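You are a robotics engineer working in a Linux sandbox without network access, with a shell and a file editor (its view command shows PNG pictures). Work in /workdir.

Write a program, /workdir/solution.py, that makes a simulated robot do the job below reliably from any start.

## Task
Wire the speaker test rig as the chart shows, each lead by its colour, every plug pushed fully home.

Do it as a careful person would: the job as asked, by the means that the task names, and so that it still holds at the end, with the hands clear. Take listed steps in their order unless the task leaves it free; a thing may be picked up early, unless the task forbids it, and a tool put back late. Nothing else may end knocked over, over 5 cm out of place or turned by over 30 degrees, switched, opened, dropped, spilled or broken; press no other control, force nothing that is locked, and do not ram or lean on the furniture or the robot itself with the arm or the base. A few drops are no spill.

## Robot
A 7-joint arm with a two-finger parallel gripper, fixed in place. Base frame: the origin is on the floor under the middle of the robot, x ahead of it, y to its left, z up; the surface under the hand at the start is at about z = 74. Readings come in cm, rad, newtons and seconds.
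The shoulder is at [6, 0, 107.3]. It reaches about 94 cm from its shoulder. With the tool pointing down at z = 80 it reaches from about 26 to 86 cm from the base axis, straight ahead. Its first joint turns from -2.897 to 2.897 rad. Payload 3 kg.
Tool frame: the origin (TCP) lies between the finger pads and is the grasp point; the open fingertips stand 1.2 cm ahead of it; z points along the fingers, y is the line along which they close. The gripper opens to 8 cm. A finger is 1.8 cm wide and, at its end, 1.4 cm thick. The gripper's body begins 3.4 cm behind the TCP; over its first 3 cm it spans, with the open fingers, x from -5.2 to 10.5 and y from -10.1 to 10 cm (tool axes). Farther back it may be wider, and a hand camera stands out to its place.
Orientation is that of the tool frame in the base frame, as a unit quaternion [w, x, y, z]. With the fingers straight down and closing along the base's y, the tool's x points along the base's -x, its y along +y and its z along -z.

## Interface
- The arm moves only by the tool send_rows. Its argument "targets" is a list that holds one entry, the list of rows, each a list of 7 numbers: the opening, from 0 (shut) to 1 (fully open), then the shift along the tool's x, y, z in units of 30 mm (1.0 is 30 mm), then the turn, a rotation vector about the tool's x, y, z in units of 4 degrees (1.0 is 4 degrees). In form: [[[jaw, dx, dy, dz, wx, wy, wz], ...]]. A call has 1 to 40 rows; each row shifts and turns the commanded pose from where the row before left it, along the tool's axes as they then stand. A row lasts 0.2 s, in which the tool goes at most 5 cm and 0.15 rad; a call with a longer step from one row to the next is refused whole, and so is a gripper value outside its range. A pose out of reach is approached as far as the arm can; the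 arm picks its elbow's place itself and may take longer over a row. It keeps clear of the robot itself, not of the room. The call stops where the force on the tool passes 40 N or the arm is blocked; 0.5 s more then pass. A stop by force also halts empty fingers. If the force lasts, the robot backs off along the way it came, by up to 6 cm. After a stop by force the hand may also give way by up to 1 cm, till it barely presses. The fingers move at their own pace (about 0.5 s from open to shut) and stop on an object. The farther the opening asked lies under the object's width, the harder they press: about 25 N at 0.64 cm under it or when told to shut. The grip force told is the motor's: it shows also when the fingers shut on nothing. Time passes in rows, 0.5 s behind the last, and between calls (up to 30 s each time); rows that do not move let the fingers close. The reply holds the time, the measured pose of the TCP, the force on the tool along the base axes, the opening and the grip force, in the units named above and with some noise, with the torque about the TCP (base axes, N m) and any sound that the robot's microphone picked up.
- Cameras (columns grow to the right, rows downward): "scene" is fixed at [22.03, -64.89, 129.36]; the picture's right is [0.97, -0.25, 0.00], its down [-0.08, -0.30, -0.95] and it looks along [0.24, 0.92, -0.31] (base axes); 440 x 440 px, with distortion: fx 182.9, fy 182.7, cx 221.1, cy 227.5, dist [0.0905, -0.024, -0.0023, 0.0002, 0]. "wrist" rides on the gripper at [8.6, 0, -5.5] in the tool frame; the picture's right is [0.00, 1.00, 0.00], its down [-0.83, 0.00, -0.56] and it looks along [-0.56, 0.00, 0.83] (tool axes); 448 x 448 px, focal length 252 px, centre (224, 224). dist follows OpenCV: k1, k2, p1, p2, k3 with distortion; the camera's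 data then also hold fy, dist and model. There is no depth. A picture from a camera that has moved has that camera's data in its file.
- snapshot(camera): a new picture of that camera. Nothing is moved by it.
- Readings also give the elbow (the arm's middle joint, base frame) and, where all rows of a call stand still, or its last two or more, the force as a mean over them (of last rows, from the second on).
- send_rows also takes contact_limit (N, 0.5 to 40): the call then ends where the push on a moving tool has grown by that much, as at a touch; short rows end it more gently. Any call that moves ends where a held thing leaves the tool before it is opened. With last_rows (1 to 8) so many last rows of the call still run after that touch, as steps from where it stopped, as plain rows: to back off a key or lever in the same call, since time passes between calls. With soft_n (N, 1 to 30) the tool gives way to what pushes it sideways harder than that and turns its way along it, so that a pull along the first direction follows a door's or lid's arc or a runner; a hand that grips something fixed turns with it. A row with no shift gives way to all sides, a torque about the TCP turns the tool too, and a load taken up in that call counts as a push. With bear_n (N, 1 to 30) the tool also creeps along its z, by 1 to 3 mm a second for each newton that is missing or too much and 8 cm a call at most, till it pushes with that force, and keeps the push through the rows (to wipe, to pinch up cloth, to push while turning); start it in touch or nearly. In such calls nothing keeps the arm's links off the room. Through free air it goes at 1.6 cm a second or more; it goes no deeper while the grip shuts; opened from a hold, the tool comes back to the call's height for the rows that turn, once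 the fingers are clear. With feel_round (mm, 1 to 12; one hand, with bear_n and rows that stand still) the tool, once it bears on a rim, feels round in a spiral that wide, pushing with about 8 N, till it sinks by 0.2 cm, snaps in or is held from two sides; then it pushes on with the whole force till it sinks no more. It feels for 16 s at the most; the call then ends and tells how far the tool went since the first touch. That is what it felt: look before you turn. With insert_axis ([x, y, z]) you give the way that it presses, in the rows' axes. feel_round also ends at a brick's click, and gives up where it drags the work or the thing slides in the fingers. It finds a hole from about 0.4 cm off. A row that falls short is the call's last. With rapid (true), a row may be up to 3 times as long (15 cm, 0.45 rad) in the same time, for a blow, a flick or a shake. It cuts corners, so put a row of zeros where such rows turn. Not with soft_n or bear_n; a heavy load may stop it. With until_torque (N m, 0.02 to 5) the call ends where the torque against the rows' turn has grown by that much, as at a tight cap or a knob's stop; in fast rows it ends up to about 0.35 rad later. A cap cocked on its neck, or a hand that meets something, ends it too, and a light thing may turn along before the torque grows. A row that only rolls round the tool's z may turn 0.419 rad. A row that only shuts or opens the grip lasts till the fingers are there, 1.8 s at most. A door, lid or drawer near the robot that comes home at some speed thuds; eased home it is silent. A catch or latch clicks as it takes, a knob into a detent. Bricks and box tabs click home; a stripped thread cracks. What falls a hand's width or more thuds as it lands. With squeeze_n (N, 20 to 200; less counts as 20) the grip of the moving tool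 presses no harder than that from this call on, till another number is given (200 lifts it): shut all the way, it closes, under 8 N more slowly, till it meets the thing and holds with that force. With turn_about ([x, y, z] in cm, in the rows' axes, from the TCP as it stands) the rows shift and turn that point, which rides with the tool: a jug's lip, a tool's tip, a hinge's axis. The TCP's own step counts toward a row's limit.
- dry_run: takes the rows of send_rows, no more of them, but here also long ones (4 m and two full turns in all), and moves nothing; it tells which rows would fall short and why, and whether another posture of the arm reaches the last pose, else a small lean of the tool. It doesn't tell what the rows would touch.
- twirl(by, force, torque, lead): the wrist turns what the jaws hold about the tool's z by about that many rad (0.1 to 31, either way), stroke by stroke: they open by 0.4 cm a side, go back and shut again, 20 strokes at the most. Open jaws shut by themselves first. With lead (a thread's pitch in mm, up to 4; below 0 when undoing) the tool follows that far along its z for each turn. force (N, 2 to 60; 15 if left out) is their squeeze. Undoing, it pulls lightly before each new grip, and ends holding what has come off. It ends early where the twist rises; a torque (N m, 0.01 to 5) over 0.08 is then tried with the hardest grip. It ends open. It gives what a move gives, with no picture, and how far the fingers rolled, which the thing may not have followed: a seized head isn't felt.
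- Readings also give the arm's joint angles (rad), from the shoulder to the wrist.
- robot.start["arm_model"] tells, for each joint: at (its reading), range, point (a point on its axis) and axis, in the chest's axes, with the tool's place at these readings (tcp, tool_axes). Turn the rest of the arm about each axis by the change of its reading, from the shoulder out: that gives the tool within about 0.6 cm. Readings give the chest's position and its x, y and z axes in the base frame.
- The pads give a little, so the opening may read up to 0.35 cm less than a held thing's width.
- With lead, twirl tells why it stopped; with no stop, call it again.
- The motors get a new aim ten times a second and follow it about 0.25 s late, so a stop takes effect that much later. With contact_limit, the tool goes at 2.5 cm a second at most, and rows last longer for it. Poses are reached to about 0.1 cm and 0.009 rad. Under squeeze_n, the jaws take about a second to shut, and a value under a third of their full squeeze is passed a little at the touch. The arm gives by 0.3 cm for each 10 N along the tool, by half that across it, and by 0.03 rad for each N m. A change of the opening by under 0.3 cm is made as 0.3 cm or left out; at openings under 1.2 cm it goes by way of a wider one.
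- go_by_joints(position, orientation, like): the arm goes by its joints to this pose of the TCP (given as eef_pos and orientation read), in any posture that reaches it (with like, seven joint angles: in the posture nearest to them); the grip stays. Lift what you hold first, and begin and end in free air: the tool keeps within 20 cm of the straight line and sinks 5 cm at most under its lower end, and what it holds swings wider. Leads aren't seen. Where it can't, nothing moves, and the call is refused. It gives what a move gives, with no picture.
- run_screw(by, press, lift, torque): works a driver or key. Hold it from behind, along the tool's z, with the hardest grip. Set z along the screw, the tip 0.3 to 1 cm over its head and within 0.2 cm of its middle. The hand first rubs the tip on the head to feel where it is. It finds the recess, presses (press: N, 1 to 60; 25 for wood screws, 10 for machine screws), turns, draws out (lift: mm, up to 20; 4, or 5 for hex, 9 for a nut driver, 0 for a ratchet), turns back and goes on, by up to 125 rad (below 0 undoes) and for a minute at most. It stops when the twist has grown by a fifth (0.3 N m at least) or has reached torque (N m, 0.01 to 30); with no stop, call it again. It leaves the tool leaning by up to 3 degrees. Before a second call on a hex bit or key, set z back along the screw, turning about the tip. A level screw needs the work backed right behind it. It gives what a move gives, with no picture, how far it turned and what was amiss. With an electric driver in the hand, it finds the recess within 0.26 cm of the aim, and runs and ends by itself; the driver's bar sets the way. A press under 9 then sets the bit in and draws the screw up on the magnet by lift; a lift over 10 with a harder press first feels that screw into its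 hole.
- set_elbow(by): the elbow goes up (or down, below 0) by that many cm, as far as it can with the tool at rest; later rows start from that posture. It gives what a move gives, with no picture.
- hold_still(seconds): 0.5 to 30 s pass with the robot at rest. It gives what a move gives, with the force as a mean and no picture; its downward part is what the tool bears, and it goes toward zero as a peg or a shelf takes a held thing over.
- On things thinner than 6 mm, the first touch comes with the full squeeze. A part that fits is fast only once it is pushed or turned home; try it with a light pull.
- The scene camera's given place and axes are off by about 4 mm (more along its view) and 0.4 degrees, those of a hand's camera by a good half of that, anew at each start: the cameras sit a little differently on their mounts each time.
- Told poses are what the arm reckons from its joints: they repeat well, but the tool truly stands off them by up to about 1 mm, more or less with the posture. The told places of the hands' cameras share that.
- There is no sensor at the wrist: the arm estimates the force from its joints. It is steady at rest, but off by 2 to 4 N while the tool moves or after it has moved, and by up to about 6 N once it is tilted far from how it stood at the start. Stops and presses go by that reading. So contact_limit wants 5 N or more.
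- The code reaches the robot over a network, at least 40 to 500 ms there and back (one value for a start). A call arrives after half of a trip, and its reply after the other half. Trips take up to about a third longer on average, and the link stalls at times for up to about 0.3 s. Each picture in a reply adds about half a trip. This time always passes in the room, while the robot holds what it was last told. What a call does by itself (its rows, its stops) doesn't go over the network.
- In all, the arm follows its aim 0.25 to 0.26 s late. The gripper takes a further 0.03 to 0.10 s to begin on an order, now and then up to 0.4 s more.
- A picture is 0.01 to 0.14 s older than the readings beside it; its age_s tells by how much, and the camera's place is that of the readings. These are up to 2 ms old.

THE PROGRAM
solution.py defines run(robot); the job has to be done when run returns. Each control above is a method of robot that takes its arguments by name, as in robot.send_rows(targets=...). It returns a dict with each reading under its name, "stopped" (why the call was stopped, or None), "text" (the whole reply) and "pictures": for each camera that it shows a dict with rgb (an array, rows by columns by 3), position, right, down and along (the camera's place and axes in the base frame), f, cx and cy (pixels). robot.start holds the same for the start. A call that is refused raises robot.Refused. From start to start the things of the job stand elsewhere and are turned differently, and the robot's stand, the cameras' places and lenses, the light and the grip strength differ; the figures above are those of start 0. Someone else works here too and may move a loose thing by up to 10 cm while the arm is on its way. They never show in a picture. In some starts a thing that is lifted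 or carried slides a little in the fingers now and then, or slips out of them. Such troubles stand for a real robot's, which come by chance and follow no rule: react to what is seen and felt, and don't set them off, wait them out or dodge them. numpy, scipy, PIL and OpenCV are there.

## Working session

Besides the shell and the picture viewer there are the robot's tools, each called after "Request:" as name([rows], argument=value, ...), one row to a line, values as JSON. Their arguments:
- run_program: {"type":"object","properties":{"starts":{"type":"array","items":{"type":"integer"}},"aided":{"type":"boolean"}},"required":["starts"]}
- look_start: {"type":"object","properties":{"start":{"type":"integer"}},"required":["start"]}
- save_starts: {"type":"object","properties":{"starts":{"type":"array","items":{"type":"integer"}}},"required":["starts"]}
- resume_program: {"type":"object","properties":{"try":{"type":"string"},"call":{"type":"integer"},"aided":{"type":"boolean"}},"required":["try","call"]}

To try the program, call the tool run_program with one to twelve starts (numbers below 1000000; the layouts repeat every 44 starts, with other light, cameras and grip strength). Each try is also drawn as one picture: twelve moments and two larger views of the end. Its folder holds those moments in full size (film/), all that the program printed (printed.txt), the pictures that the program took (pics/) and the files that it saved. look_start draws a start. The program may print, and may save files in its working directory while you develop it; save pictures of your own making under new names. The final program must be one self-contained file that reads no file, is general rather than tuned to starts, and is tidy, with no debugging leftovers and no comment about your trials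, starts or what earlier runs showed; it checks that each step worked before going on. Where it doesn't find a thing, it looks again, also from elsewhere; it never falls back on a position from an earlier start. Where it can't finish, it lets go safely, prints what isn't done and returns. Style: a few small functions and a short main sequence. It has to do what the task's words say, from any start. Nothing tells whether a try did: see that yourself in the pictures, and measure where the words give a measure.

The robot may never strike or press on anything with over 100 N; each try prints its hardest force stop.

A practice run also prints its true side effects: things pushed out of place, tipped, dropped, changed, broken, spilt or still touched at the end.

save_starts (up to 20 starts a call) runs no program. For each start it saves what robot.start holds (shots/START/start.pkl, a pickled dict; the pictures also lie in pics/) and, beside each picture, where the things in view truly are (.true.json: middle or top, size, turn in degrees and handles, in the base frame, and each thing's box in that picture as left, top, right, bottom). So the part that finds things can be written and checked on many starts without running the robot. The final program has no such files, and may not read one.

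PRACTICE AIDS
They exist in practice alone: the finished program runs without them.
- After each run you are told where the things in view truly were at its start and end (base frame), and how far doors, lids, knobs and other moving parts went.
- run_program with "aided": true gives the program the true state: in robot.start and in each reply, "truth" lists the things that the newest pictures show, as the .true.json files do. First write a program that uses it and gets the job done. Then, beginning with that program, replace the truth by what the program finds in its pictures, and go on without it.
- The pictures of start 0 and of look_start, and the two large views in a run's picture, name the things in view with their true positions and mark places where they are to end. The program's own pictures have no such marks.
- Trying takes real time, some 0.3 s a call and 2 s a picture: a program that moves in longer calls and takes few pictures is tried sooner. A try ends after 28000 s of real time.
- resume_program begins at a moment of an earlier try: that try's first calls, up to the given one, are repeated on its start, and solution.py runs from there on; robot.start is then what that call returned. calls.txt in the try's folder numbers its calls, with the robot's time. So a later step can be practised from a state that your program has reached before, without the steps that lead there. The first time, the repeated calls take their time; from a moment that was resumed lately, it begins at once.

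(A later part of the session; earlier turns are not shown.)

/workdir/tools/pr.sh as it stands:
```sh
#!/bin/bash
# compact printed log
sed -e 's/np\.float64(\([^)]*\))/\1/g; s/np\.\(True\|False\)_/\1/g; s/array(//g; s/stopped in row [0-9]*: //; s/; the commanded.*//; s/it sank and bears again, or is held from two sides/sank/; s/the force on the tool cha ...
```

```bash
cd /workdir && bash tools/pr.sh 037_start146 | cut -c1-220 | head -300
```

```text
 lookout 46 -60
 lookout 46 -30
cal [59.088 0.987 -0.051 -0.231 0.149 0.131 -0.003 0.002 0.002] 29 0.13
== 18 white 0 [-11.4 -16.2 74.8 4.6 1.3 1. ] cost 0.00 at [-0.5 -0. 0.9] head 5 tilt 15 w 3.0 side 0.0 fit score 4.2
 above [-0.03 -0.02 -0.02 0.45 -0.91 -0.19] 0.82
 short 0.07
 opening 1.33 force 22
 lift at [ 0. -0.]
 held [ 0.25 -0.06 -1.08 0.04 -14.15 -0.05] 0.76 guess [ 0.25 -0. -1.03 0. -15. 0. ] front -14.6
 hole [ 0. -0.04 0. ]
 feel [ 1.62 -0.01 0.12] sank
 push 27.9, past home -0.03
 gap 0 white 0.06 share 0.83 dy -0.01 pitch 0 roll 0 1
== 26 white 2 [-10.4 -21.9 74.8 -52.5 0.1 4.9] cost 0.02 at [-0.5 -0. 0.9] head -52 tilt 15 w 3.0 side 0.0 fit score 4.2
 above [-0.04 0.1 -0.02 0.55 -0.2 -1.84] 0.79
 short 0.09
 opening 1.33 force 23
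 lift at [ 0. -0.]
 held [ 0.28 -0.06 -1.24 0.06 -14.46 -0.02] 0.79 guess [ 0.23 0. -1.1 0. -15. 0. ] front -14.5
 hole [ 0. -0.03 -0.01]
 feel [1.94 0.04 0.04] sank
 push 26.0, past home 0.03
 gap 2 white 0.01 share 0.82 dy -0.03 pitch 0 roll 0 1
== 32 red 3 [-5.1 -2.1 74.6 4. 2. 3.8] cost 0.65 at [-1.3 -0. 1. ] head 19 tilt 20 w 3.5 side 0.0 fit score 4.4
 above [ 0.12 0.01 -0.01 0.24 -0.76 0.6 ] 0.83
 short 0.07
 opening 1.33 force 25
 lift at [-4.3 -1. ]
 held [ 1.4 -0.02 -1.59 -0.14 -18.8 0.12] 0.85 guess [ 0.84 -0. -1.4 0. -20. 0. ] front -19.3
 hole [0. 0.01 0.03]
 feel [ 2.04 0.03 -0.02] sank
 push 27.6, past home 0.31
 gap 3 red 0.06 share 0.80 dy -0.08 pitch -0 roll -3 1
== 38 red 1 [-5.3 4.5 74.7 27.3 2.2 1.3] cost 0.18 at [-0.5 -0. 1.3] head 27 tilt 15 w 3.0 side 0.0 fit score 4.2
 above [ 0.05 -0.02 -0.03 -0.15 -0.95 0.08] 0.76
 short 0.08
 opening 1.33 force 23
 lift at [-5. 0.]
 held [ 0.5 -0.06 -1.7 -0.05 -14.71 0.06] 0.84 guess [ 0.13 0. -1.48 0. -15. 0. ] front -14.7
 hole [ 0. -0.03 0.02]
 feel [ 2.21 0. -0.05] sank
 push 27.3, past home 0.27
 gap 1 red 0.15 share 0.66 dy 0.01 pitch -0 roll 4 1
== 44 yellow 5 [ -5.5 -28.9 74.7 3.8 2.2 1.5] cost 0.00 at [-0.5 0. 0.9] head 4 tilt 15 w 3.0 side 0.0 fit score 4.1
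 above [ 0.04 0. -0.03 0.37 -0.85 -0.24] 0.78
 short 0.03
 opening 1.33 force 23
 lift at [-4.8 -0. ]
 held [ 0.43 -0.03 -1.15 -0.11 -13.78 0.08] 0.8 guess [ 0.23 -0. -1.02 0. -15. 0. ] front -14.3
 hole [ 0. 0.01 -0.01]
 feel [1.92 0. 0.01] sank
 push 27.2, past home 0.20
 gap 5 yellow 0.10 share 0.80 dy -0.07 pitch -0 roll -3 1
== 50 blue 4 [ -7.3 -44.4 74.7 4.7 1.4 4.2] cost 0.00 at [-0.5 -0. 0.9] head 5 tilt 15 w 3.0 side 0.0 fit score 4.1
 above [ 0.03 0.02 -0.03 0.42 -1.08 -0.59] 0.77
 short 0.07
 opening 1.33 force 22
 lift at [-2.9 1. ]
 held [ 0.47 -0.05 -1.18 -0.14 -14.57 0.08] 0.77 guess [ 0.26 -0. -1.05 0. -15. 0. ] front 10.4
 put down at [-11.5 -41.4 75.7]
 NOT PLUGGED
== 55 blue 4 [ -7.9 -41.2 74.7 -34. -1. 5.4] cost 0.00 at [-0.5 -0. 0.9] head -34 tilt 15 w 3.0 side 0.0 fit score 4.4
 above [-0.02 -0. -0.02 0.07 0.03 -1.15] 0.79
 short 0.12
 opening 1.33 force 23
 lift at [-2.3 0. ]
 held [ 0.41 -0.05 -1.21 -0.11 -15.12 0.11] 0.8 guess [ 0.22 0. -1.07 0. -15. 0. ] front -15.6
 hole [ 0. 0. -0.02]
 feel [ 1.94 -0.02 0.04] sank
 push 25.2, past home 0.18
 gap 4 blue -0.01 share 0.78 dy -0.06 pitch -0 roll -3 1
== 61 yellow 7 [ -5. -35.9 74.7 4.3 1.8 1.3] cost 0.00 at [-0.5 -0. 0.9] head 4 tilt 15 w 3.0 side 0.0 fit score 4.2
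 above [ 0.05 0.03 -0.02 -0.12 0.35 -0.14] 0.8
 short 0.06
 opening 1.33 force 22
 lift at [-5.2 0.1]
 held [ 0.51 -0.01 -1.19 -0.05 -13.68 0. ] 0.81 guess [ 0.24 0. -1.05 0. -15. 0. ] front -14.7
 hole [0. 0.01 0.02]
 feel [ 2.1 -0.03 -0.06] sank
 push 27.4, past home 0.26
 gap 7 yellow 0.04 share 0.68 dy 0.00 pitch -0 roll 3 1
== 67 blue 6 [ -7.9 -50.2 74.6 -50.9 1.3 7. ] cost 0.28 at [-0.5 -0. 1.1] head -31 tilt 20 w 3.7 side 0.0 fit score 4.3
 above [ 0.11 -0.11 -0.01 0.22 -0.53 -0.68] 0.82
 short 0.05
 opening 1.35 force 22
 lift at [-2.5 0. ]
 held [ 0.43 -0.06 -1.19 0.01 -20.26 0.06] 0.76 guess [ 0.07 -0. -1.2 0. -20. 0. ] front -20.8
 hole [ 0. -0.01 0. ]
 feel [ 2.08 -0.01 0.05] sank
 push 25.9, past home 0.20
 gap 6 blue 0.13 share 0.76 dy 0.04 pitch 0 roll 5 1
== 73 green 9 [-14.9 -53.1 74.6 -5. 0.9 -7.3] cost 0.00 at [-0.5 0. 1. ] head -5 tilt 15 w 3.0 side 0.0 fit score 4.1
 above [ 0.05 -0.01 -0.02 -0.21 0. 2.61] 0.7
 short 0.09
 opening 1.33 force 23
 lift at [0. 0.]
 held [ 0.42 -0.06 -1.26 0.06 -14.64 -0.15] 0.8 guess [ 0.23 0. -1.18 0. -15. 0. ] front -14.6
 hole [ 0. 0.02 -0.01]
 feel [ 1.17 -0.05 -0.01] sank
 push 26.6, past home 0.28
 gap 9 green 0.08 share 0.66 dy 0.08 pitch 0 roll 4 1
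 gap 0 white 0.08 share 0.83 dy -0.03 pitch -0 roll 1 2
 gap 1 red 0.06 share 0.75 dy -0.05 pitch -0 roll -4 2
 gap 2 white 0.08 share 0.81 dy -0.02 pitch 0 roll -0 2
 gap 3 red 0.12 share 0.76 dy -0.01 pitch -0 roll 6 2
 gap 4 blue 0.08 share 0.79 dy -0.01 pitch -0 roll -1 2
 gap 5 yellow 0.09 share 0.75 dy 0.03 pitch -0 roll 6 2
 gap 6 blue 0.09 share 0.66 dy 0.01 pitch -0 roll 7 2
 gap 7 yellow 0.08 share 0.76 dy -0.02 pitch -0 roll 3 2
 gap 8 green 0.71 share 0.01 dy -0.00 pitch -0 roll -0 2
 gap 9 green 0.00 share 0.73 dy -0.01 pitch 0 roll 1 2
 gap 0 white 0.10 share 0.82 dy -0.01 pitch 0 roll 1 2
 gap 1 red 0.09 share 0.77 dy -0.01 pitch -0 roll 2 2
 gap 2 white 0.05 share 0.83 dy -0.02 pitch 0 roll 0 2
 gap 3 red 0.08 share 0.79 dy -0.00 pitch -0 roll 6 2
 gap 4 blue 0.03 share 0.79 dy 0.00 pitch 0 roll 1 2
 gap 5 yellow 0.04 share 0.75 dy 0.03 pitch 0 roll 6 2
 gap 6 blue 0.03 share 0.69 dy 0.01 pitch -0 roll 6 2
 gap 7 yellow 0.08 share 0.81 dy 0.01 pitch -0 roll -1 2
 gap 8 green 0.76 share 0.00 dy 0.00 pitch 0 roll -0 2
 gap 9 green -0.02 share 0.78 dy -0.03 pitch -0 roll -6 2
 gap 0 white 0.11 share 0.81 dy -0.02 pitch -0 roll 2 2
 gap 1 red 0.11 share 0.74 dy -0.00 pitch -0 roll 1 2
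 gap 2 white 0.09 share 0.82 dy -0.01 pitch 0 roll 0 2
 gap 3 red 0.09 share 0.80 dy 0.05 pitch 0 roll 10 2
 gap 4 blue 0.05 share 0.80 dy 0.04 pitch 0 roll 1 2
 gap 5 yellow 0.04 share 0.76 dy 0.05 pitch 0 roll 5 2
 gap 6 blue 0.05 share 0.69 dy 0.01 pitch -0 roll 8 2
 gap 7 yellow 0.10 share 0.80 dy -0.00 pitch -0 roll -1 2
 gap 8 green 0.75 share 0.01 dy 0.00 pitch -0 roll 0 2
 gap 9 green 0.01 share 0.74 dy -0.03 pitch -0 roll -9 2
 gap 0 white 0.12 share 0.83 dy 0.00 pitch 0 roll 1 2
 gap 1 red 0.09 share 0.79 dy -0.00 pitch -0 roll 3 2
 gap 2 white 0.09 share 0.84 dy -0.00 pitch 0 roll 1 2
 gap 3 red 0.09 share 0.78 dy 0.00 pitch -0 roll 6 2
 gap 4 blue 0.07 share 0.79 dy -0.01 pitch 0 roll -2 2
 gap 5 yellow 0.06 share 0.75 dy 0.02 pitch -0 roll 6 2
 gap 6 blue 0.10 share 0.70 dy 0.02 pitch -0 roll 8 2
 gap 7 yellow 0.11 share 0.73 dy -0.02 pitch -0 roll 1 2
 gap 8 green 0.73 share 0.00 dy -0.00 pitch -0 roll 0 2
 gap 9 green 0.00 share 0.79 dy -0.02 pitch -0 roll -6 2
 gap 0 white 0.08 share 0.78 dy -0.02 pitch -0 roll -0 2
 gap 1 red 0.06 share 0.75 dy -0.01 pitch -0 roll 2 2
 gap 2 white 0.08 share 0.83 dy -0.04 pitch 0 roll -1 2
 gap 3 red 0.10 share 0.78 dy 0.02 pitch -0 roll 7 2
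 gap 4 blue 0.03 share 0.80 dy 0.01 pitch -0 roll -2 2
 gap 5 yellow 0.05 share 0.76 dy 0.01 pitch -0 roll 5 2
 gap 6 blue 0.05 share 0.75 dy -0.00 pitch -0 roll 2 2
 gap 7 yellow 0.10 share 0.75 dy -0.03 pitch -0 roll -1 2
 gap 8 green 0.71 share 0.01 dy 0.00 pitch -0 roll 1 2
 gap 9 green 0.02 share 0.79 dy -0.01 pitch -0 roll -6 2
Not done: some plugs could not be found, taken or pushed home. Sockets with no plug home, counted from the left: [9]
calls 885 pictures 305 time 1223.1
```

```bash
cd /workdir && cat src/d_plan.py src/e_act.py
```

```text
# ---------------------------------------------------------------- planning

def pair_up(bench):
    """Give each loose plug a socket, such that no lead crosses itself."""
    jobs = []
    for colour in HUE:
        plugs = sorted(bench.plugs(colour), key=lambda plug: -body_point(plug.pose, -3)[1])
        sockets = bench.empty_sockets(colour)
        if len(plugs) == 1:
            sockets.sort(key=lambda socket: abs(SOCKET_Y[socket] - plugs[0].pose[1]))
        jobs += zip(plugs, sockets)
    return [(plug, socket) for plug, socket in jobs if bench.tries[socket] < MOST_TRIES]


def next_job(bench):
    """The plug and socket to do next: upper leads first, and few cables laid over plugs that are still loose."""
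    jobs = pair_up(bench)
    places = np.array([body_point(plug.pose, -0.5)[:2] for plug, _ in jobs])

    @lru_cache(None)
    def covering(job, finishes_lead):
        plug, socket = jobs[job]
        own, other = sorted((SOCKET_Y[s] for s in range(10) if bench.wiring[s] == plug.colour),
                            key=lambda y: y != SOCKET_Y[socket])
        loop = np.mean([body_point(end.pose, -15)[1] for end in bench.plugs(plug.colour)])
        bend = (own + other) / 2 if finishes_lead else loop
        path = np.array([(-2, own), (-11, own), (-19, bend), (-11, other), (-2, other)][:5 if finishes_lead else 3])
        gap = np.min([segment_distance(places, a, b) for a, b in zip(path, path[1:])], axis=0)
        cost = np.exp(-(gap / 3) ** 2) * (0.6 + 0.4 * ramp(places[:, 0], -14, -8))
        cost += 0.6 * ramp(places[:, 0], -9, -7) * ramp(np.abs(places[:, 1] - own), 5, 3.5)
        beyond = (places[:, 1] - own) * np.sign(other - own)
        return np.where([end.colour == plug.colour for end, _ in jobs], 1.5 * ramp(beyond, 7, 1), cost)

    @lru_cache(None)
    def cheapest(left):
        options = []
        for job in left:
            rest = left - {job}
            ends = Counter(jobs[other][0].colour for other in rest)
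            cost = covering(job, jobs[job][0].colour not in ends)[list(rest)].sum() + 0.2 * list(ends.values()).count(1)
            cost += 1.5 * sum((upper, jobs[job][0].colour) in bench.stacked for upper in ends.elements())
            cost += 0.1 * max(0, bench.tries[jobs[job][1]] - 3) * len(rest) + 0.0001 * job * len(rest)
            options.append((cost + cheapest(rest)[0], job))
        return min(options, default=(0, None))

    next_job.dbg = jobs, covering, cheapest  #D
    return jobs[cheapest(frozenset(range(len(jobs))))[1]]


def follow_cable(cable, pose):
    """Places and headings along the first stretch of a plug's cable."""
    place, heading, stretch = body_point(pose, -3.0), pose[3], []
    while len(stretch) < 15 and len(cable):
        steps = place - cable
        gaps, turns = np.hypot(*steps.T[:2]), np.abs(wrap(np.degrees(np.arctan2(steps[:, 1], steps[:, 0])) - heading))
        cost = np.where((gaps > 0.9) & (turns < 85), gaps + turns / 60 + np.abs(steps[:, 2]), np.inf)
        if cost.min() > 3.5:
            break
        step = place - cable[distance(cable, cable[cost.argmin()]) < 0.55].mean(0)
        place, heading = place - step, heading + 0.7 * wrap(np.degrees(np.arctan2(step[1], step[0])) - heading)
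        stretch.append((place, heading))
    return stretch


def obstacles_around(plug, bench, looks):
    """Points on everything else that lies near a plug, and the plug's own stretch of cable."""
    points, stretch = [], []
    for colour in HUE:
        cable = trace_cables(looks, colour)
        if colour == plug.colour:
            stretch = follow_cable(cable, plug.pose)
            path = [body_point(plug.pose, 4.6), body_point(plug.pose, -3)] + [place for place, _ in stretch]
            for a, b in zip(path, path[1:]):
                cable = cable[(segment_distance(cable[:, :2], a[:2], b[:2]) > 0.7) | (cable[:, 2] > b[2] + 1.5)]
        points.append(cable)
    for other in bench.loose:
        if other is not plug:
            shape = [(x, y, 0.45) for x in np.arange(-1.4, 1.5, 0.2) for y in (-0.45, 0, 0.45)]
            shape += [(x, 0, 0.1) for x in np.arange(-3, HALF_BODY + PIN[bench.wiring.index(other.colour)], 0.2)]
            points.append(np.array(shape) @ frame(*other.pose[3:]).T + other.pose[:3])
    points = np.concatenate(points)
    return points[distance(points[:, :2], plug.pose[:2]) < 22], stretch


def hand_is_clear(grip, filled):
    """Whether the hand keeps off the boxes and the plugs in them."""
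    axes = frame(grip.heading, grip.tilt)
    x, _, z = (HAND_HULL @ axes.T + grip.place).T
    if max(0, grip.side * axes[0, 1]) + x[z < BOX_TOP + 3].max() > -0.4:
        return False
    shape = [(-6.6, 0, -0.3), (-4.6, 0, 0)] + [(x, y, 0.7) for x in (-3.2, -1.6) for y in (-0.7, 0.7)]
    plugs = np.array([socket_place(socket) + point for socket in filled for point in shape]).reshape(-1, 3)
    x, y, z = ((plugs - grip.place) @ axes).T
    across = np.abs(y - grip.side / 2) - abs(grip.side) / 2
    on_finger = (np.abs(x) < 1.25) & (across < grip.width / 2 + 1.9 + 0.27 * z)
    on_palm = (np.abs(x) < 2) & (across < 10.3) & (z > 3.2)
    return not (on_finger | on_palm).any()


def crowding(obstacles, grip):
    """How much the fingers would land on or shut in; cables higher up are merely pushed aside."""
    x, y, z = ((obstacles - grip.place) @ frame(grip.heading, grip.tilt)).T
    z = z + 1.2
    low = ramp(z, grip.hover + 1.3, grip.hover + 0.5)
    coming_down = ramp(np.abs(y - grip.side), 2.0, 1.5) * ramp(z, grip.hover - 0.3, grip.hover)
    opened = ramp(np.abs(y) - grip.width / 2, 2.0, 1.5) * ramp(z, -0.25, 0) * (0.05 + 0.95 * low)
    return (ramp(np.abs(x), 1.5, 1.0) * np.maximum(coming_down, opened)).sum() / 10


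def fingertip_drop(tilt):
    return 1.2 * np.cos(np.radians(tilt)) + 0.9 * np.sin(np.radians(tilt))


def body_grips(plug, least_tilt):
    """Ways to take a plug by its body: fit for plugging in, or else just to shift it."""
    tilts = sorted({max(least_tilt, tilt) for tilt in (15, 20, 26)})
    turns = np.sign(plug.pose[3]) * np.array([0, 10, 20, 30, -15])
    backs = (0.5, 0.2, 0.9, 1.3, -0.6, 2.0)
    for back, lift, narrow, turn, tilt in product(backs, (0, 0.45), (None, 0, -1, 1), turns, tilts):
        fit = (0.3 if turn else 0) < back < 1.5
        width = 1.4 / np.cos(np.radians(turn)) + 1.8 * np.tan(np.radians(abs(turn))) + (1.6 if narrow is None else 0.9)
        place = body_point(plug.pose, -back) + frame(plug.pose[3])[:, 1] * 0.2 * (narrow or 0)
        place[2] = max(place[2], LYING_Z) - 0.48 + lift + fingertip_drop(tilt)
        cost = 0.3 * abs(back - 0.5) + 0.4 * lift + 0.01 * abs(turn) + 0.015 * (tilt - tilts[0])
        cost += (0 if narrow is None else 0.08 + 0.05 * abs(narrow)) + (0 if fit else 0.7)
        yield Grip(cost, place, plug.pose[3] - turn, tilt, width, 1.65 - lift, 0, back, 'body', fit)
        if abs(plug.pose[3]) > 100 and not turn:
            yield Grip(cost + 0.7, place, wrap(plug.pose[3] + 180), tilt, width, 1.65 - lift, 0, back, 'body', False)


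def cable_grips(plug, stretch):
    """Ways to take a plug by its cable, to pull it somewhere else."""
    path = np.array([plug.pose[:3]] + [place for place, _ in stretch])
    for behind, (place, heading) in zip(np.cumsum(distance(path[1:], path[:-1])), stretch):
        heading = wrap(heading + 180) if abs(wrap(heading)) > 110 else heading
        for turn, tilt in product(np.sign(heading) * np.array([0, 25]), (8, 20)):
            spot = np.array([*place[:2], max(BENCH + 0.03, place[2] - 0.6) + fingertip_drop(tilt)])
            cost = 1.1 + 0.04 * behind + 0.01 * (abs(turn) + tilt) + 0.3 * max(0, -23 - place[0])
            yield Grip(cost, spot, heading - turn, tilt, 2.2, 1.0, 0, behind, 'cable', False)


def choose_grip(arm, bench, plug, socket, obstacles, stretch):
    """The least crowded grip that the arm reaches; later tries vary the choice and shun grips that missed."""
    chance = np.random.default_rng(bench.tries[socket])
    options, grips = [*body_grips(plug, least_tilt(arm, socket)), *cable_grips(plug, stretch)], []
    for straight, side in product(options, (0, 1, -1, 2.2, -2.2)):
        grip = straight._replace(side=side)
        if grip.part != bench.held_back.get(socket) and hand_is_clear(grip, bench.filled):
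            cost = grip.cost + 0.05 * abs(side) + 2 * crowding(obstacles, grip)
            cost += chance.uniform(0, 0.25) * min(3, max(0, bench.tries[socket] - 2))
            cost += sum(ramp(distance(grip.place, place), 3.5, 2) for place in bench.missed)
            grips.append(grip._replace(cost=cost))
    beyond = []
    for grip in sorted(grips, key=lambda grip: grip.cost):
        if not any(grip.tilt <= other.tilt and abs(grip.heading - other.heading) < 5
                   and distance(grip.place, other.place) < 2 for other in beyond):
            if arm.reaches(grip.place, frame(grip.heading, grip.tilt)):
                return grip
            beyond.append(grip)
    return None


def lifting_spot(grip, obstacles):
    """Where a gripped plug can be brought without pushing a cable, and be raised without catching one."""
    raised = obstacles[obstacles[:, 2] > CABLE_Z + 0.6, :2]
    entry = (grip.place + grip.side * frame(grip.heading)[:, 1])[:2]

    def cost(spot):
        overhead = ramp(segment_distance(raised, spot - [2, 0], spot + [5.3, 0]), 1.8, 1).sum()
        pushed = ramp(segment_distance(raised, entry, spot), 1.2, 0.6).sum()
        return 0.06 * distance(spot, entry) + np.sqrt(overhead / 10) + np.sqrt(pushed / 10)

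    return min((np.array([min(entry[0], -10.7) - x, entry[1] + y]) for x in range(7) for y in range(-5, 6)), key=cost)


def hand_for_spot(plug, grip, spot):
    """The plug's heading once it is at a spot, and the hand's place and heading that bring it there."""
    if grip.part == 'cable':
        heading = np.degrees(np.arctan2(plug.pose[1] - spot[1], plug.pose[0] - spot[0]))
        place = spot - grip.behind * frame(heading)[:, 0]
        hand = grip.heading + np.clip(wrap(heading - grip.heading), -60, 60)
    else:
        turn = -np.clip(plug.pose[3], -90, 90)
        heading, place = plug.pose[3] + turn, spot + frame(turn) @ (grip.place - plug.pose[:3])
        hand = 0 if grip.fit else grip.heading + turn
    place[2] = max(place[2], BENCH + fingertip_drop(grip.tilt)) + 0.1
    return heading, place, hand


def shifting_pose(arm, bench, plug, socket, grip, obstacles):
    """Where to take the hand, so that the plug comes to lie clear of other things and points at the boxes."""
    anchors = [socket_place(s) - 4.6 * AHEAD for s in bench.filled if bench.wiring[s] == plug.colour]
    options = []
    for x, y in product(np.arange(-25, -10), plug.pose[1] + np.arange(-11, 12)):
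        spot = np.array([x, y, LYING_Z])
        heading, place, hand = hand_for_spot(plug, grip, spot)
        ahead, across, height = ((obstacles - spot) @ frame(heading)).T
        beside = ramp(np.abs(ahead + 0.5), 3.5, 2) * ramp(np.abs(across), 4.2, 2.5)
        beneath = ramp(np.abs(ahead - 0.5), 5, 4) * ramp(np.abs(across), 1.5, 0.8)
        cost = np.sqrt((beside + beneath) @ (0.2 + 0.8 * ramp(height, 2.5, 1.5)) / 10)
        cost += 0.06 * distance(place, grip.place) + 0.1 * max(0, 4 - distance(spot, plug.pose[:3]))
        cost += 0.03 * abs(y - SOCKET_Y[socket]) + 0.02 * max(0, abs(heading) - 45)
        cost += sum(0.3 * max(0, distance(place, anchor) + grip.behind + 6 - LEAD_LENGTH) for anchor in anchors)
        if -66 < y < 4 and place[0] > -31 and distance(place, grip.place) < 18:
            options.append((cost, tuple(place), hand))
    for _, place, hand in sorted(options)[:60:4]:
        if arm.reaches(place, frame(hand, grip.tilt)):
            return np.array(place), frame(hand, grip.tilt)
    return grip.place + 0.1 * UP, frame(grip.heading, grip.tilt)


# ---------------------------------------------------------------- handling

def socket_axes(arm, socket, tilt):
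    """The hand's axes for a socket, rolled about the plug as far as reach demands, or None."""
    for roll in (0, 8, 15, 20):
        bearing = arm.rig.from_base([0, 0, 0])[1] - SOCKET_Y[socket]
        axes = frame(0, 0, -np.sign(bearing) * roll) @ frame(0, tilt)
        if arm.reaches(socket_place(socket) + [-0.3, 0, 1], axes):
            return axes
    return None


@lru_cache(None)
def least_tilt(arm, socket):
    """The least lean of the hand that reaches a socket, even if the plug tips a little in the fingers."""
    return next((tilt for tilt in (15, 20, 24) if socket_axes(arm, socket, tilt - 4) is not None), 28)


def let_go(arm):
    """Open just enough and draw the hand off along the fingers."""
    arm.move(arm.place)
    arm.set_jaws(arm.state['opening'] + 1.3)
    arm.creep(arm.place + 3 * arm.axes[:, 2])


def withdraw(arm):
    """Rise towards the boxes, so that a cable that hangs on the fingers slips off."""
    for width in (8, 1.5, 8, 4):
        start = arm.place
        if arm.creep([max(start[0], -8), start[1], HIGH], limit=9) or not arm.state['stopped']:
            return
        print('   hooked', arm.place.round(1))  #D
        arm.move([max(arm.place[0], -6), arm.place[1], max(arm.place[2] - 6, BOX_TOP + 2)], frame(0, -10), step=1)
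        arm.set_jaws(width)
    raise Stuck('a lead hangs on the hand')


def take(arm, plug, grip):
    """Come down with shut fingers, open them low and grip, if the plug still lies there."""
    axes = frame(grip.heading, grip.tilt)
    hover = grip.place + grip.hover * axes[:, 2]
    entry = hover + grip.side * axes[:, 1]
    arm.width = 0
    if not (arm.move(entry + 11 * axes[:, 2], axes) and arm.move(entry + 5 * axes[:, 2], step=1.5, settle=1)):
        return False
    pose, share = fit_body([arm.look()], plug.colour, plug.pose, (0.3, 1, 0.05, 10, 2, 4))
    print('   above', (pose - plug.pose).round(2), round(share, 2))  #D
    if grip.fit and (share < 0.3 or distance(pose[:2], plug.pose[:2]) > 0.7):
        return False
    if not arm.creep(entry, limit=8):
        return False
    arm.width = grip.width
    if arm.move(hover, step=0.5, settle=1, contact_limit=10):
        arm.creep(grip.place, limit=8)
    short = distance(arm.place, grip.place)
    print('   short %.2f' % short)  #D
    return short < 0.8 and arm.set_jaws(0) > 0.08


def draw_out(arm, grip, spot):
    """Bring a gripped plug out from under other leads and turn it straight, just over the bench."""
    place = arm.place + 1.6 * UP
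    halfway = (place + grip.side * arm.axes[:, 1] + [*spot, place[2]]) / 2
    print('   lift at', (spot - place[:2]).round(1))  #D
    return (arm.creep(place) and arm.creep(halfway, frame(grip.heading / 2, grip.tilt))
            and arm.creep([*spot, place[2]], frame(0, grip.tilt)))


def unhook(arm, grip):
    """Free a plug whose neck hangs in a bend of another lead: on into the loop, then up."""
    x, y, z = arm.place + frame(grip.heading) @ [6, 0, 1]
    x = min(x, -11)
    return (arm.creep(arm.place + UP) and arm.creep([x, y, z]) and arm.creep([x, y, BOX_TOP + 2])
            and arm.creep([x, y, BOX_TOP + 2], frame(0, grip.tilt)))


def put_down(arm, place, axes):
    """Bring what the hand holds to a place on the bench; False if it is held back on the way."""
    print('   put down at', place.round(1))  #D
    height = place[2] + 1.3
    if arm.place[2] > place[2] + 2:
        arm.creep(arm.place - AHEAD)
        height = BOX_TOP
    arm.creep([*arm.place[:2], height])
    arrived = arm.creep([*place[:2], height], axes)
    arm.creep([*arm.place[:2], place[2]], limit=7)
    return arrived


def push_home(arm, home, calm):
    """Push on until the plug bears hard, as it should with the hand at the x of home; False if it never does."""
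    aim = arm.place + 0.5 * AHEAD
    for _ in range(14):
        stopped = not arm.move(aim, step=0.2, settle=2, squeeze_n=FIRM if arm.place[0] > home - 1.3 else GENTLE)
        push, enough = calm - arm.force[0], 25 + 6 * ramp(home - arm.place[0], 0, 0.5)
        if stopped or push > enough or arm.place[0] > min(home + 0.7, -1.3):
            break
        aim = aim + AHEAD * np.clip(0.03 * (enough + 2 - push), 0.1, 0.6)
    print('   push %.1f, past home %.2f' % (push, arm.place[0] - home))  #D
    return stopped or push > 15


def plug_in(arm, bench, socket, held):
    """Carry the held plug to its socket and push it home; False if it is still loose in the hand."""
    colour, pin = bench.wiring[socket], PIN[socket]

    def place_for(offset):
        return bench.holes[socket] + offset - axes @ body_point(held, HALF_BODY + pin)

    axes = socket_axes(arm, socket, -held[4])
    if axes is None or not (arm.creep([*arm.place[:2], BOX_TOP]) and arm.creep(place_for([-5.5, 0, 3.3]), axes)
                            and arm.creep(place_for([-2, 0, 2]))):
        return False
    for lean in (0, -3.5, 3.5):
        if not arm.creep(place_for([-2, 0, -1]), axes):
            return False
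        look, calm = arm.look(), arm.force[0]
        held = measure_held(look.seen_from(arm.place, arm.axes), colour, held, lean)
        if held is None or not (3 < -held[4] < 33 and -0.1 < held[0] < 1.9):
            return False
        seen, axes = find_hole(look, socket, 0.6), socket_axes(arm, socket, -held[4])
        bench.holes[socket] = socket_place(socket) if seen is None else seen
        print('   hole', None if seen is None else (seen - socket_place(socket)).round(2))  #D
        if axes is None:
            return False
        if not (arm.creep(place_for([-1.2, 0, 0]), axes) and arm.creep(place_for([-0.4, 0, 0]))):
            continue
        check_truth(arm, colour, socket, held)  #D
        along = HAND_TO_TOOL @ axes.T @ AHEAD
        arm.send(arm.still_rows(3), bear_n=14, feel_round=5, insert_axis=[float(v) for v in along])
        print('   feel', (arm.place - place_for(0)).round(2), arm.state['stopped'])  #D
        mouth = place_for(0)
        if arm.place[0] > mouth[0] + 0.55 and distance(arm.place[1:], mouth[1:]) < 0.55:
            if push_home(arm, mouth[0] + pin, calm) and arm.place[0] > mouth[0] + pin / 2:
                return True
        arm.move([mouth[0] - 1, *arm.place[1:]], step=0.3)
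    return False


def seated_plug(looks, bench, socket):
    """The pose of the plug in a socket, which may droop if only its tip is in, or None."""
    guesses = [(gap, 0, roll) for gap in (0, 0.6, 1.2, 2) for roll in (0, 30, -30)] + [(2.3, 7, 0), (2.3, 14, 0)]
    poses = [[*(bench.holes[socket] - (HALF_BODY + gap) * frame(0, pitch)[:, 0]), 0, pitch, roll]
             for gap, pitch, roll in guesses]
    fits = [fit_body(looks, bench.wiring[socket], pose, (1, 0.2, 0.01, 0.5, 0.5, 15), (5, 3, 2)) for pose in poses]
    pose, share = max(fits, key=lambda fit: fit[1] - 0.01 * fit[0][4])
    print('   gap', socket, bench.wiring[socket], '%.2f' % gap_of(pose), 'share %.2f' % share, 'dy %.2f pitch %.0f roll %.0f' % (pose[1] - SOCKET_Y[socket], pose[4], pose[5]), len(looks))  #D
    return pose if share > 0.35 else None


def gap_of(pose):
    """How far a plug's body stands off the box's face."""
    return -HALF_BODY - pose[0]


def push_again(arm, bench, socket, pose, afresh=False):
    """Take a plug that sits in its socket and push it home; if it jams, or if told to, plug it in afresh."""
    tilt = least_tilt(arm, socket)
    axes = socket_axes(arm, socket, tilt)
    if axes is None:
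        return
    place = body_point(pose, -0.6) + 0.8 * axes[:, 2]
    arm.width = 3.0
    arm.move(place + 4 * axes[:, 2], axes, step=2)
    if arm.creep(place, limit=8) and arm.set_jaws(0) > 1:
        home = place[0] + gap_of(pose)
        push_home(arm, home, arm.force[0])
        if afresh or arm.place[0] < home - 0.8:
            arm.move([home - PIN[socket] - 1, *arm.place[1:]], step=0.3)
            if not plug_in(arm, bench, socket, np.array([0.6, 0, -0.8, 0, pose[4] - tilt, 0])):
                put_down(arm, np.array([-13, SOCKET_Y[socket], LYING_Z + 1]), frame(0, tilt))
    let_go(arm)


def make_sure(arm, bench, socket):
    """Look at a plug that was just let go, and push again while it isn't home."""
    for again in (True, True, False):
        pose = seated_plug([arm.look()], bench, socket)
        if pose is None:
            return
        if gap_of(pose) < HOME_GAP or not again:
            bench.filled.add(socket)
            return
        push_again(arm, bench, socket, pose)


def work_on(arm, bench, plug, socket, looks):
    """One try at a plug: plug it in if it can be gripped well, or else shift it to a better place."""
    obstacles, stretch = obstacles_around(plug, bench, looks)
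    grip = choose_grip(arm, bench, plug, socket, obstacles, stretch)
    note(arm, 'plan', plug=plug, socket=socket, grip=grip, obstacles=obstacles, stretch=stretch)  #D
    print('==', len(arm.robot.log), plug.colour, socket, plug.pose.round(1), grip and 'cost %.2f at %s head %.0f tilt %d w %.1f side %.1f %s' % (grip.cost, (frame(plug.pose[3]).T @ (grip.place - plug.pose[:3])).round(1), grip.heading, grip.tilt, grip.width, grip.side, 'fit' if grip.fit else grip.part.upper()), 'score %.1f' % plug.score, *[a[0] + '>' + b[0] for a, b in bench.stacked])  #D
    hooked = bench.held_back.pop(socket, None) == 'cable'
    if grip is None:
        return
    gripped = take(arm, plug, grip)
    print('   opening %.2f force %.0f' % (arm.state['opening'], arm.state['grasp_force']))  #D
    if not gripped:
        bench.missed.append(grip.place)
    middle = arm.axes.T @ (plug.pose[:3] - arm.place) * [1, 0, 1]
    ready = gripped and grip.fit and 1.1 < arm.state['opening'] < 1.6
    if gripped and hooked:
        ready &= unhook(arm, grip)
    elif ready:
        ready = draw_out(arm, grip, lifting_spot(grip, obstacles))
    plugged = ready and plug_in(arm, bench, socket, np.array([*middle, 0, -grip.tilt, 0]))
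    if not plugged:
        free = not arm.state['stopped']
        if gripped and arm.state['opening'] > 0.08:
            free &= put_down(arm, *shifting_pose(arm, bench, plug, socket, grip, obstacles))
        if not free:
            bench.held_back[socket] = grip.part
    let_go(arm)
    if plugged:
        bench.forget(plug)
        make_sure(arm, bench, socket)
    else: print('   NOT PLUGGED')  #D
    withdraw(arm)


def plug_in_loose_ends(arm, bench):
    """Work on one plug after another; a close look may change the choice, but not twice running."""
    searched_with, worked = None, True
    while True:
        if bench.lacks_plugs() and (searched_with != len(bench.filled) or not bench.loose):
            searched_with = len(bench.filled)
            search_bench(arm, bench)
        if not pair_up(bench):
            return
        plug, socket = next_job(bench)
        place, looks = plug.pose[:2], look_closely(arm, plug)
        bench.update(looks)
        jobs = sorted(pair_up(bench), key=lambda job: distance(job[0].pose[:2], place))
        if jobs:
            plug, socket = next_job(bench) if worked else jobs[0]
        bench.tries[socket] += 1
        believed = plug.score > SURE_SCORE or searched_with == len(bench.filled)
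        worked = jobs and believed and distance(plug.pose[:2], place) < 9
        if worked:
            work_on(arm, bench, plug, socket, looks)


def inspect_sockets(arm, bench):
    """Look at all sockets; gives the poses of the plugs that are in them but not home."""
    looks, poses = [], {}
    arm.rise(BOX_TOP + 6)
    arm.set_jaws(8)
    for y in sorted(np.arange(4, -64, -9.5), reverse=bool(arm.place[1] > -30)):
        if arm.travel([-8, y, 87], frame(0, 20)):
            looks.append(arm.look())
    for socket in range(10):
        looks.sort(key=lambda look: abs(look.place[1] - SOCKET_Y[socket]))
        poses[socket] = seated_plug(looks[:2], bench, socket)
    bench.filled = {socket for socket, pose in poses.items() if pose is not None}
    return {socket: poses[socket] for socket in bench.filled if gap_of(poses[socket]) > HOME_GAP}


def wire_up(arm, bench):
    for rounds_left in (4, 3, 2, 1, 0):
        plug_in_loose_ends(arm, bench)
        proud = inspect_sockets(arm, bench)
        if len(bench.filled) == 10 and not proud:
            return
        for socket, pose in proud.items() if rounds_left else ():
            arm.rise(HIGH)
            arm.travel([-9, SOCKET_Y[socket], HIGH], frame(0, 20))
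            push_again(arm, bench, socket, pose, afresh=rounds_left in (3, 2))
            withdraw(arm)
    bench.filled -= proud.keys()
    raise Stuck('some plugs could not be found, taken or pushed home')


def run(robot):
    robot = Recorder(robot)  #D
    arm, bench = Arm(robot), Bench()
    try:
        locate_rig(arm)
        note(arm, 'rig', rig=[*arm.rig.origin[:2], arm.rig.heading], fix=arm.mount)  #D
        bench.wiring = read_chart(arm)
        wire_up(arm, bench)
        print('All ten plugs are home.')
    except (Stuck, robot.Refused) as trouble:
        left = [socket + 1 for socket in range(10) if socket not in bench.filled]
        print(f'Not done: {trouble}. Sockets with no plug home, counted from the left: {left}')
        let_go(arm)
    finally:  #D
        robot.save()  #D
    arm.creep([*arm.place[:2], max(arm.place[2], HIGH)])
```

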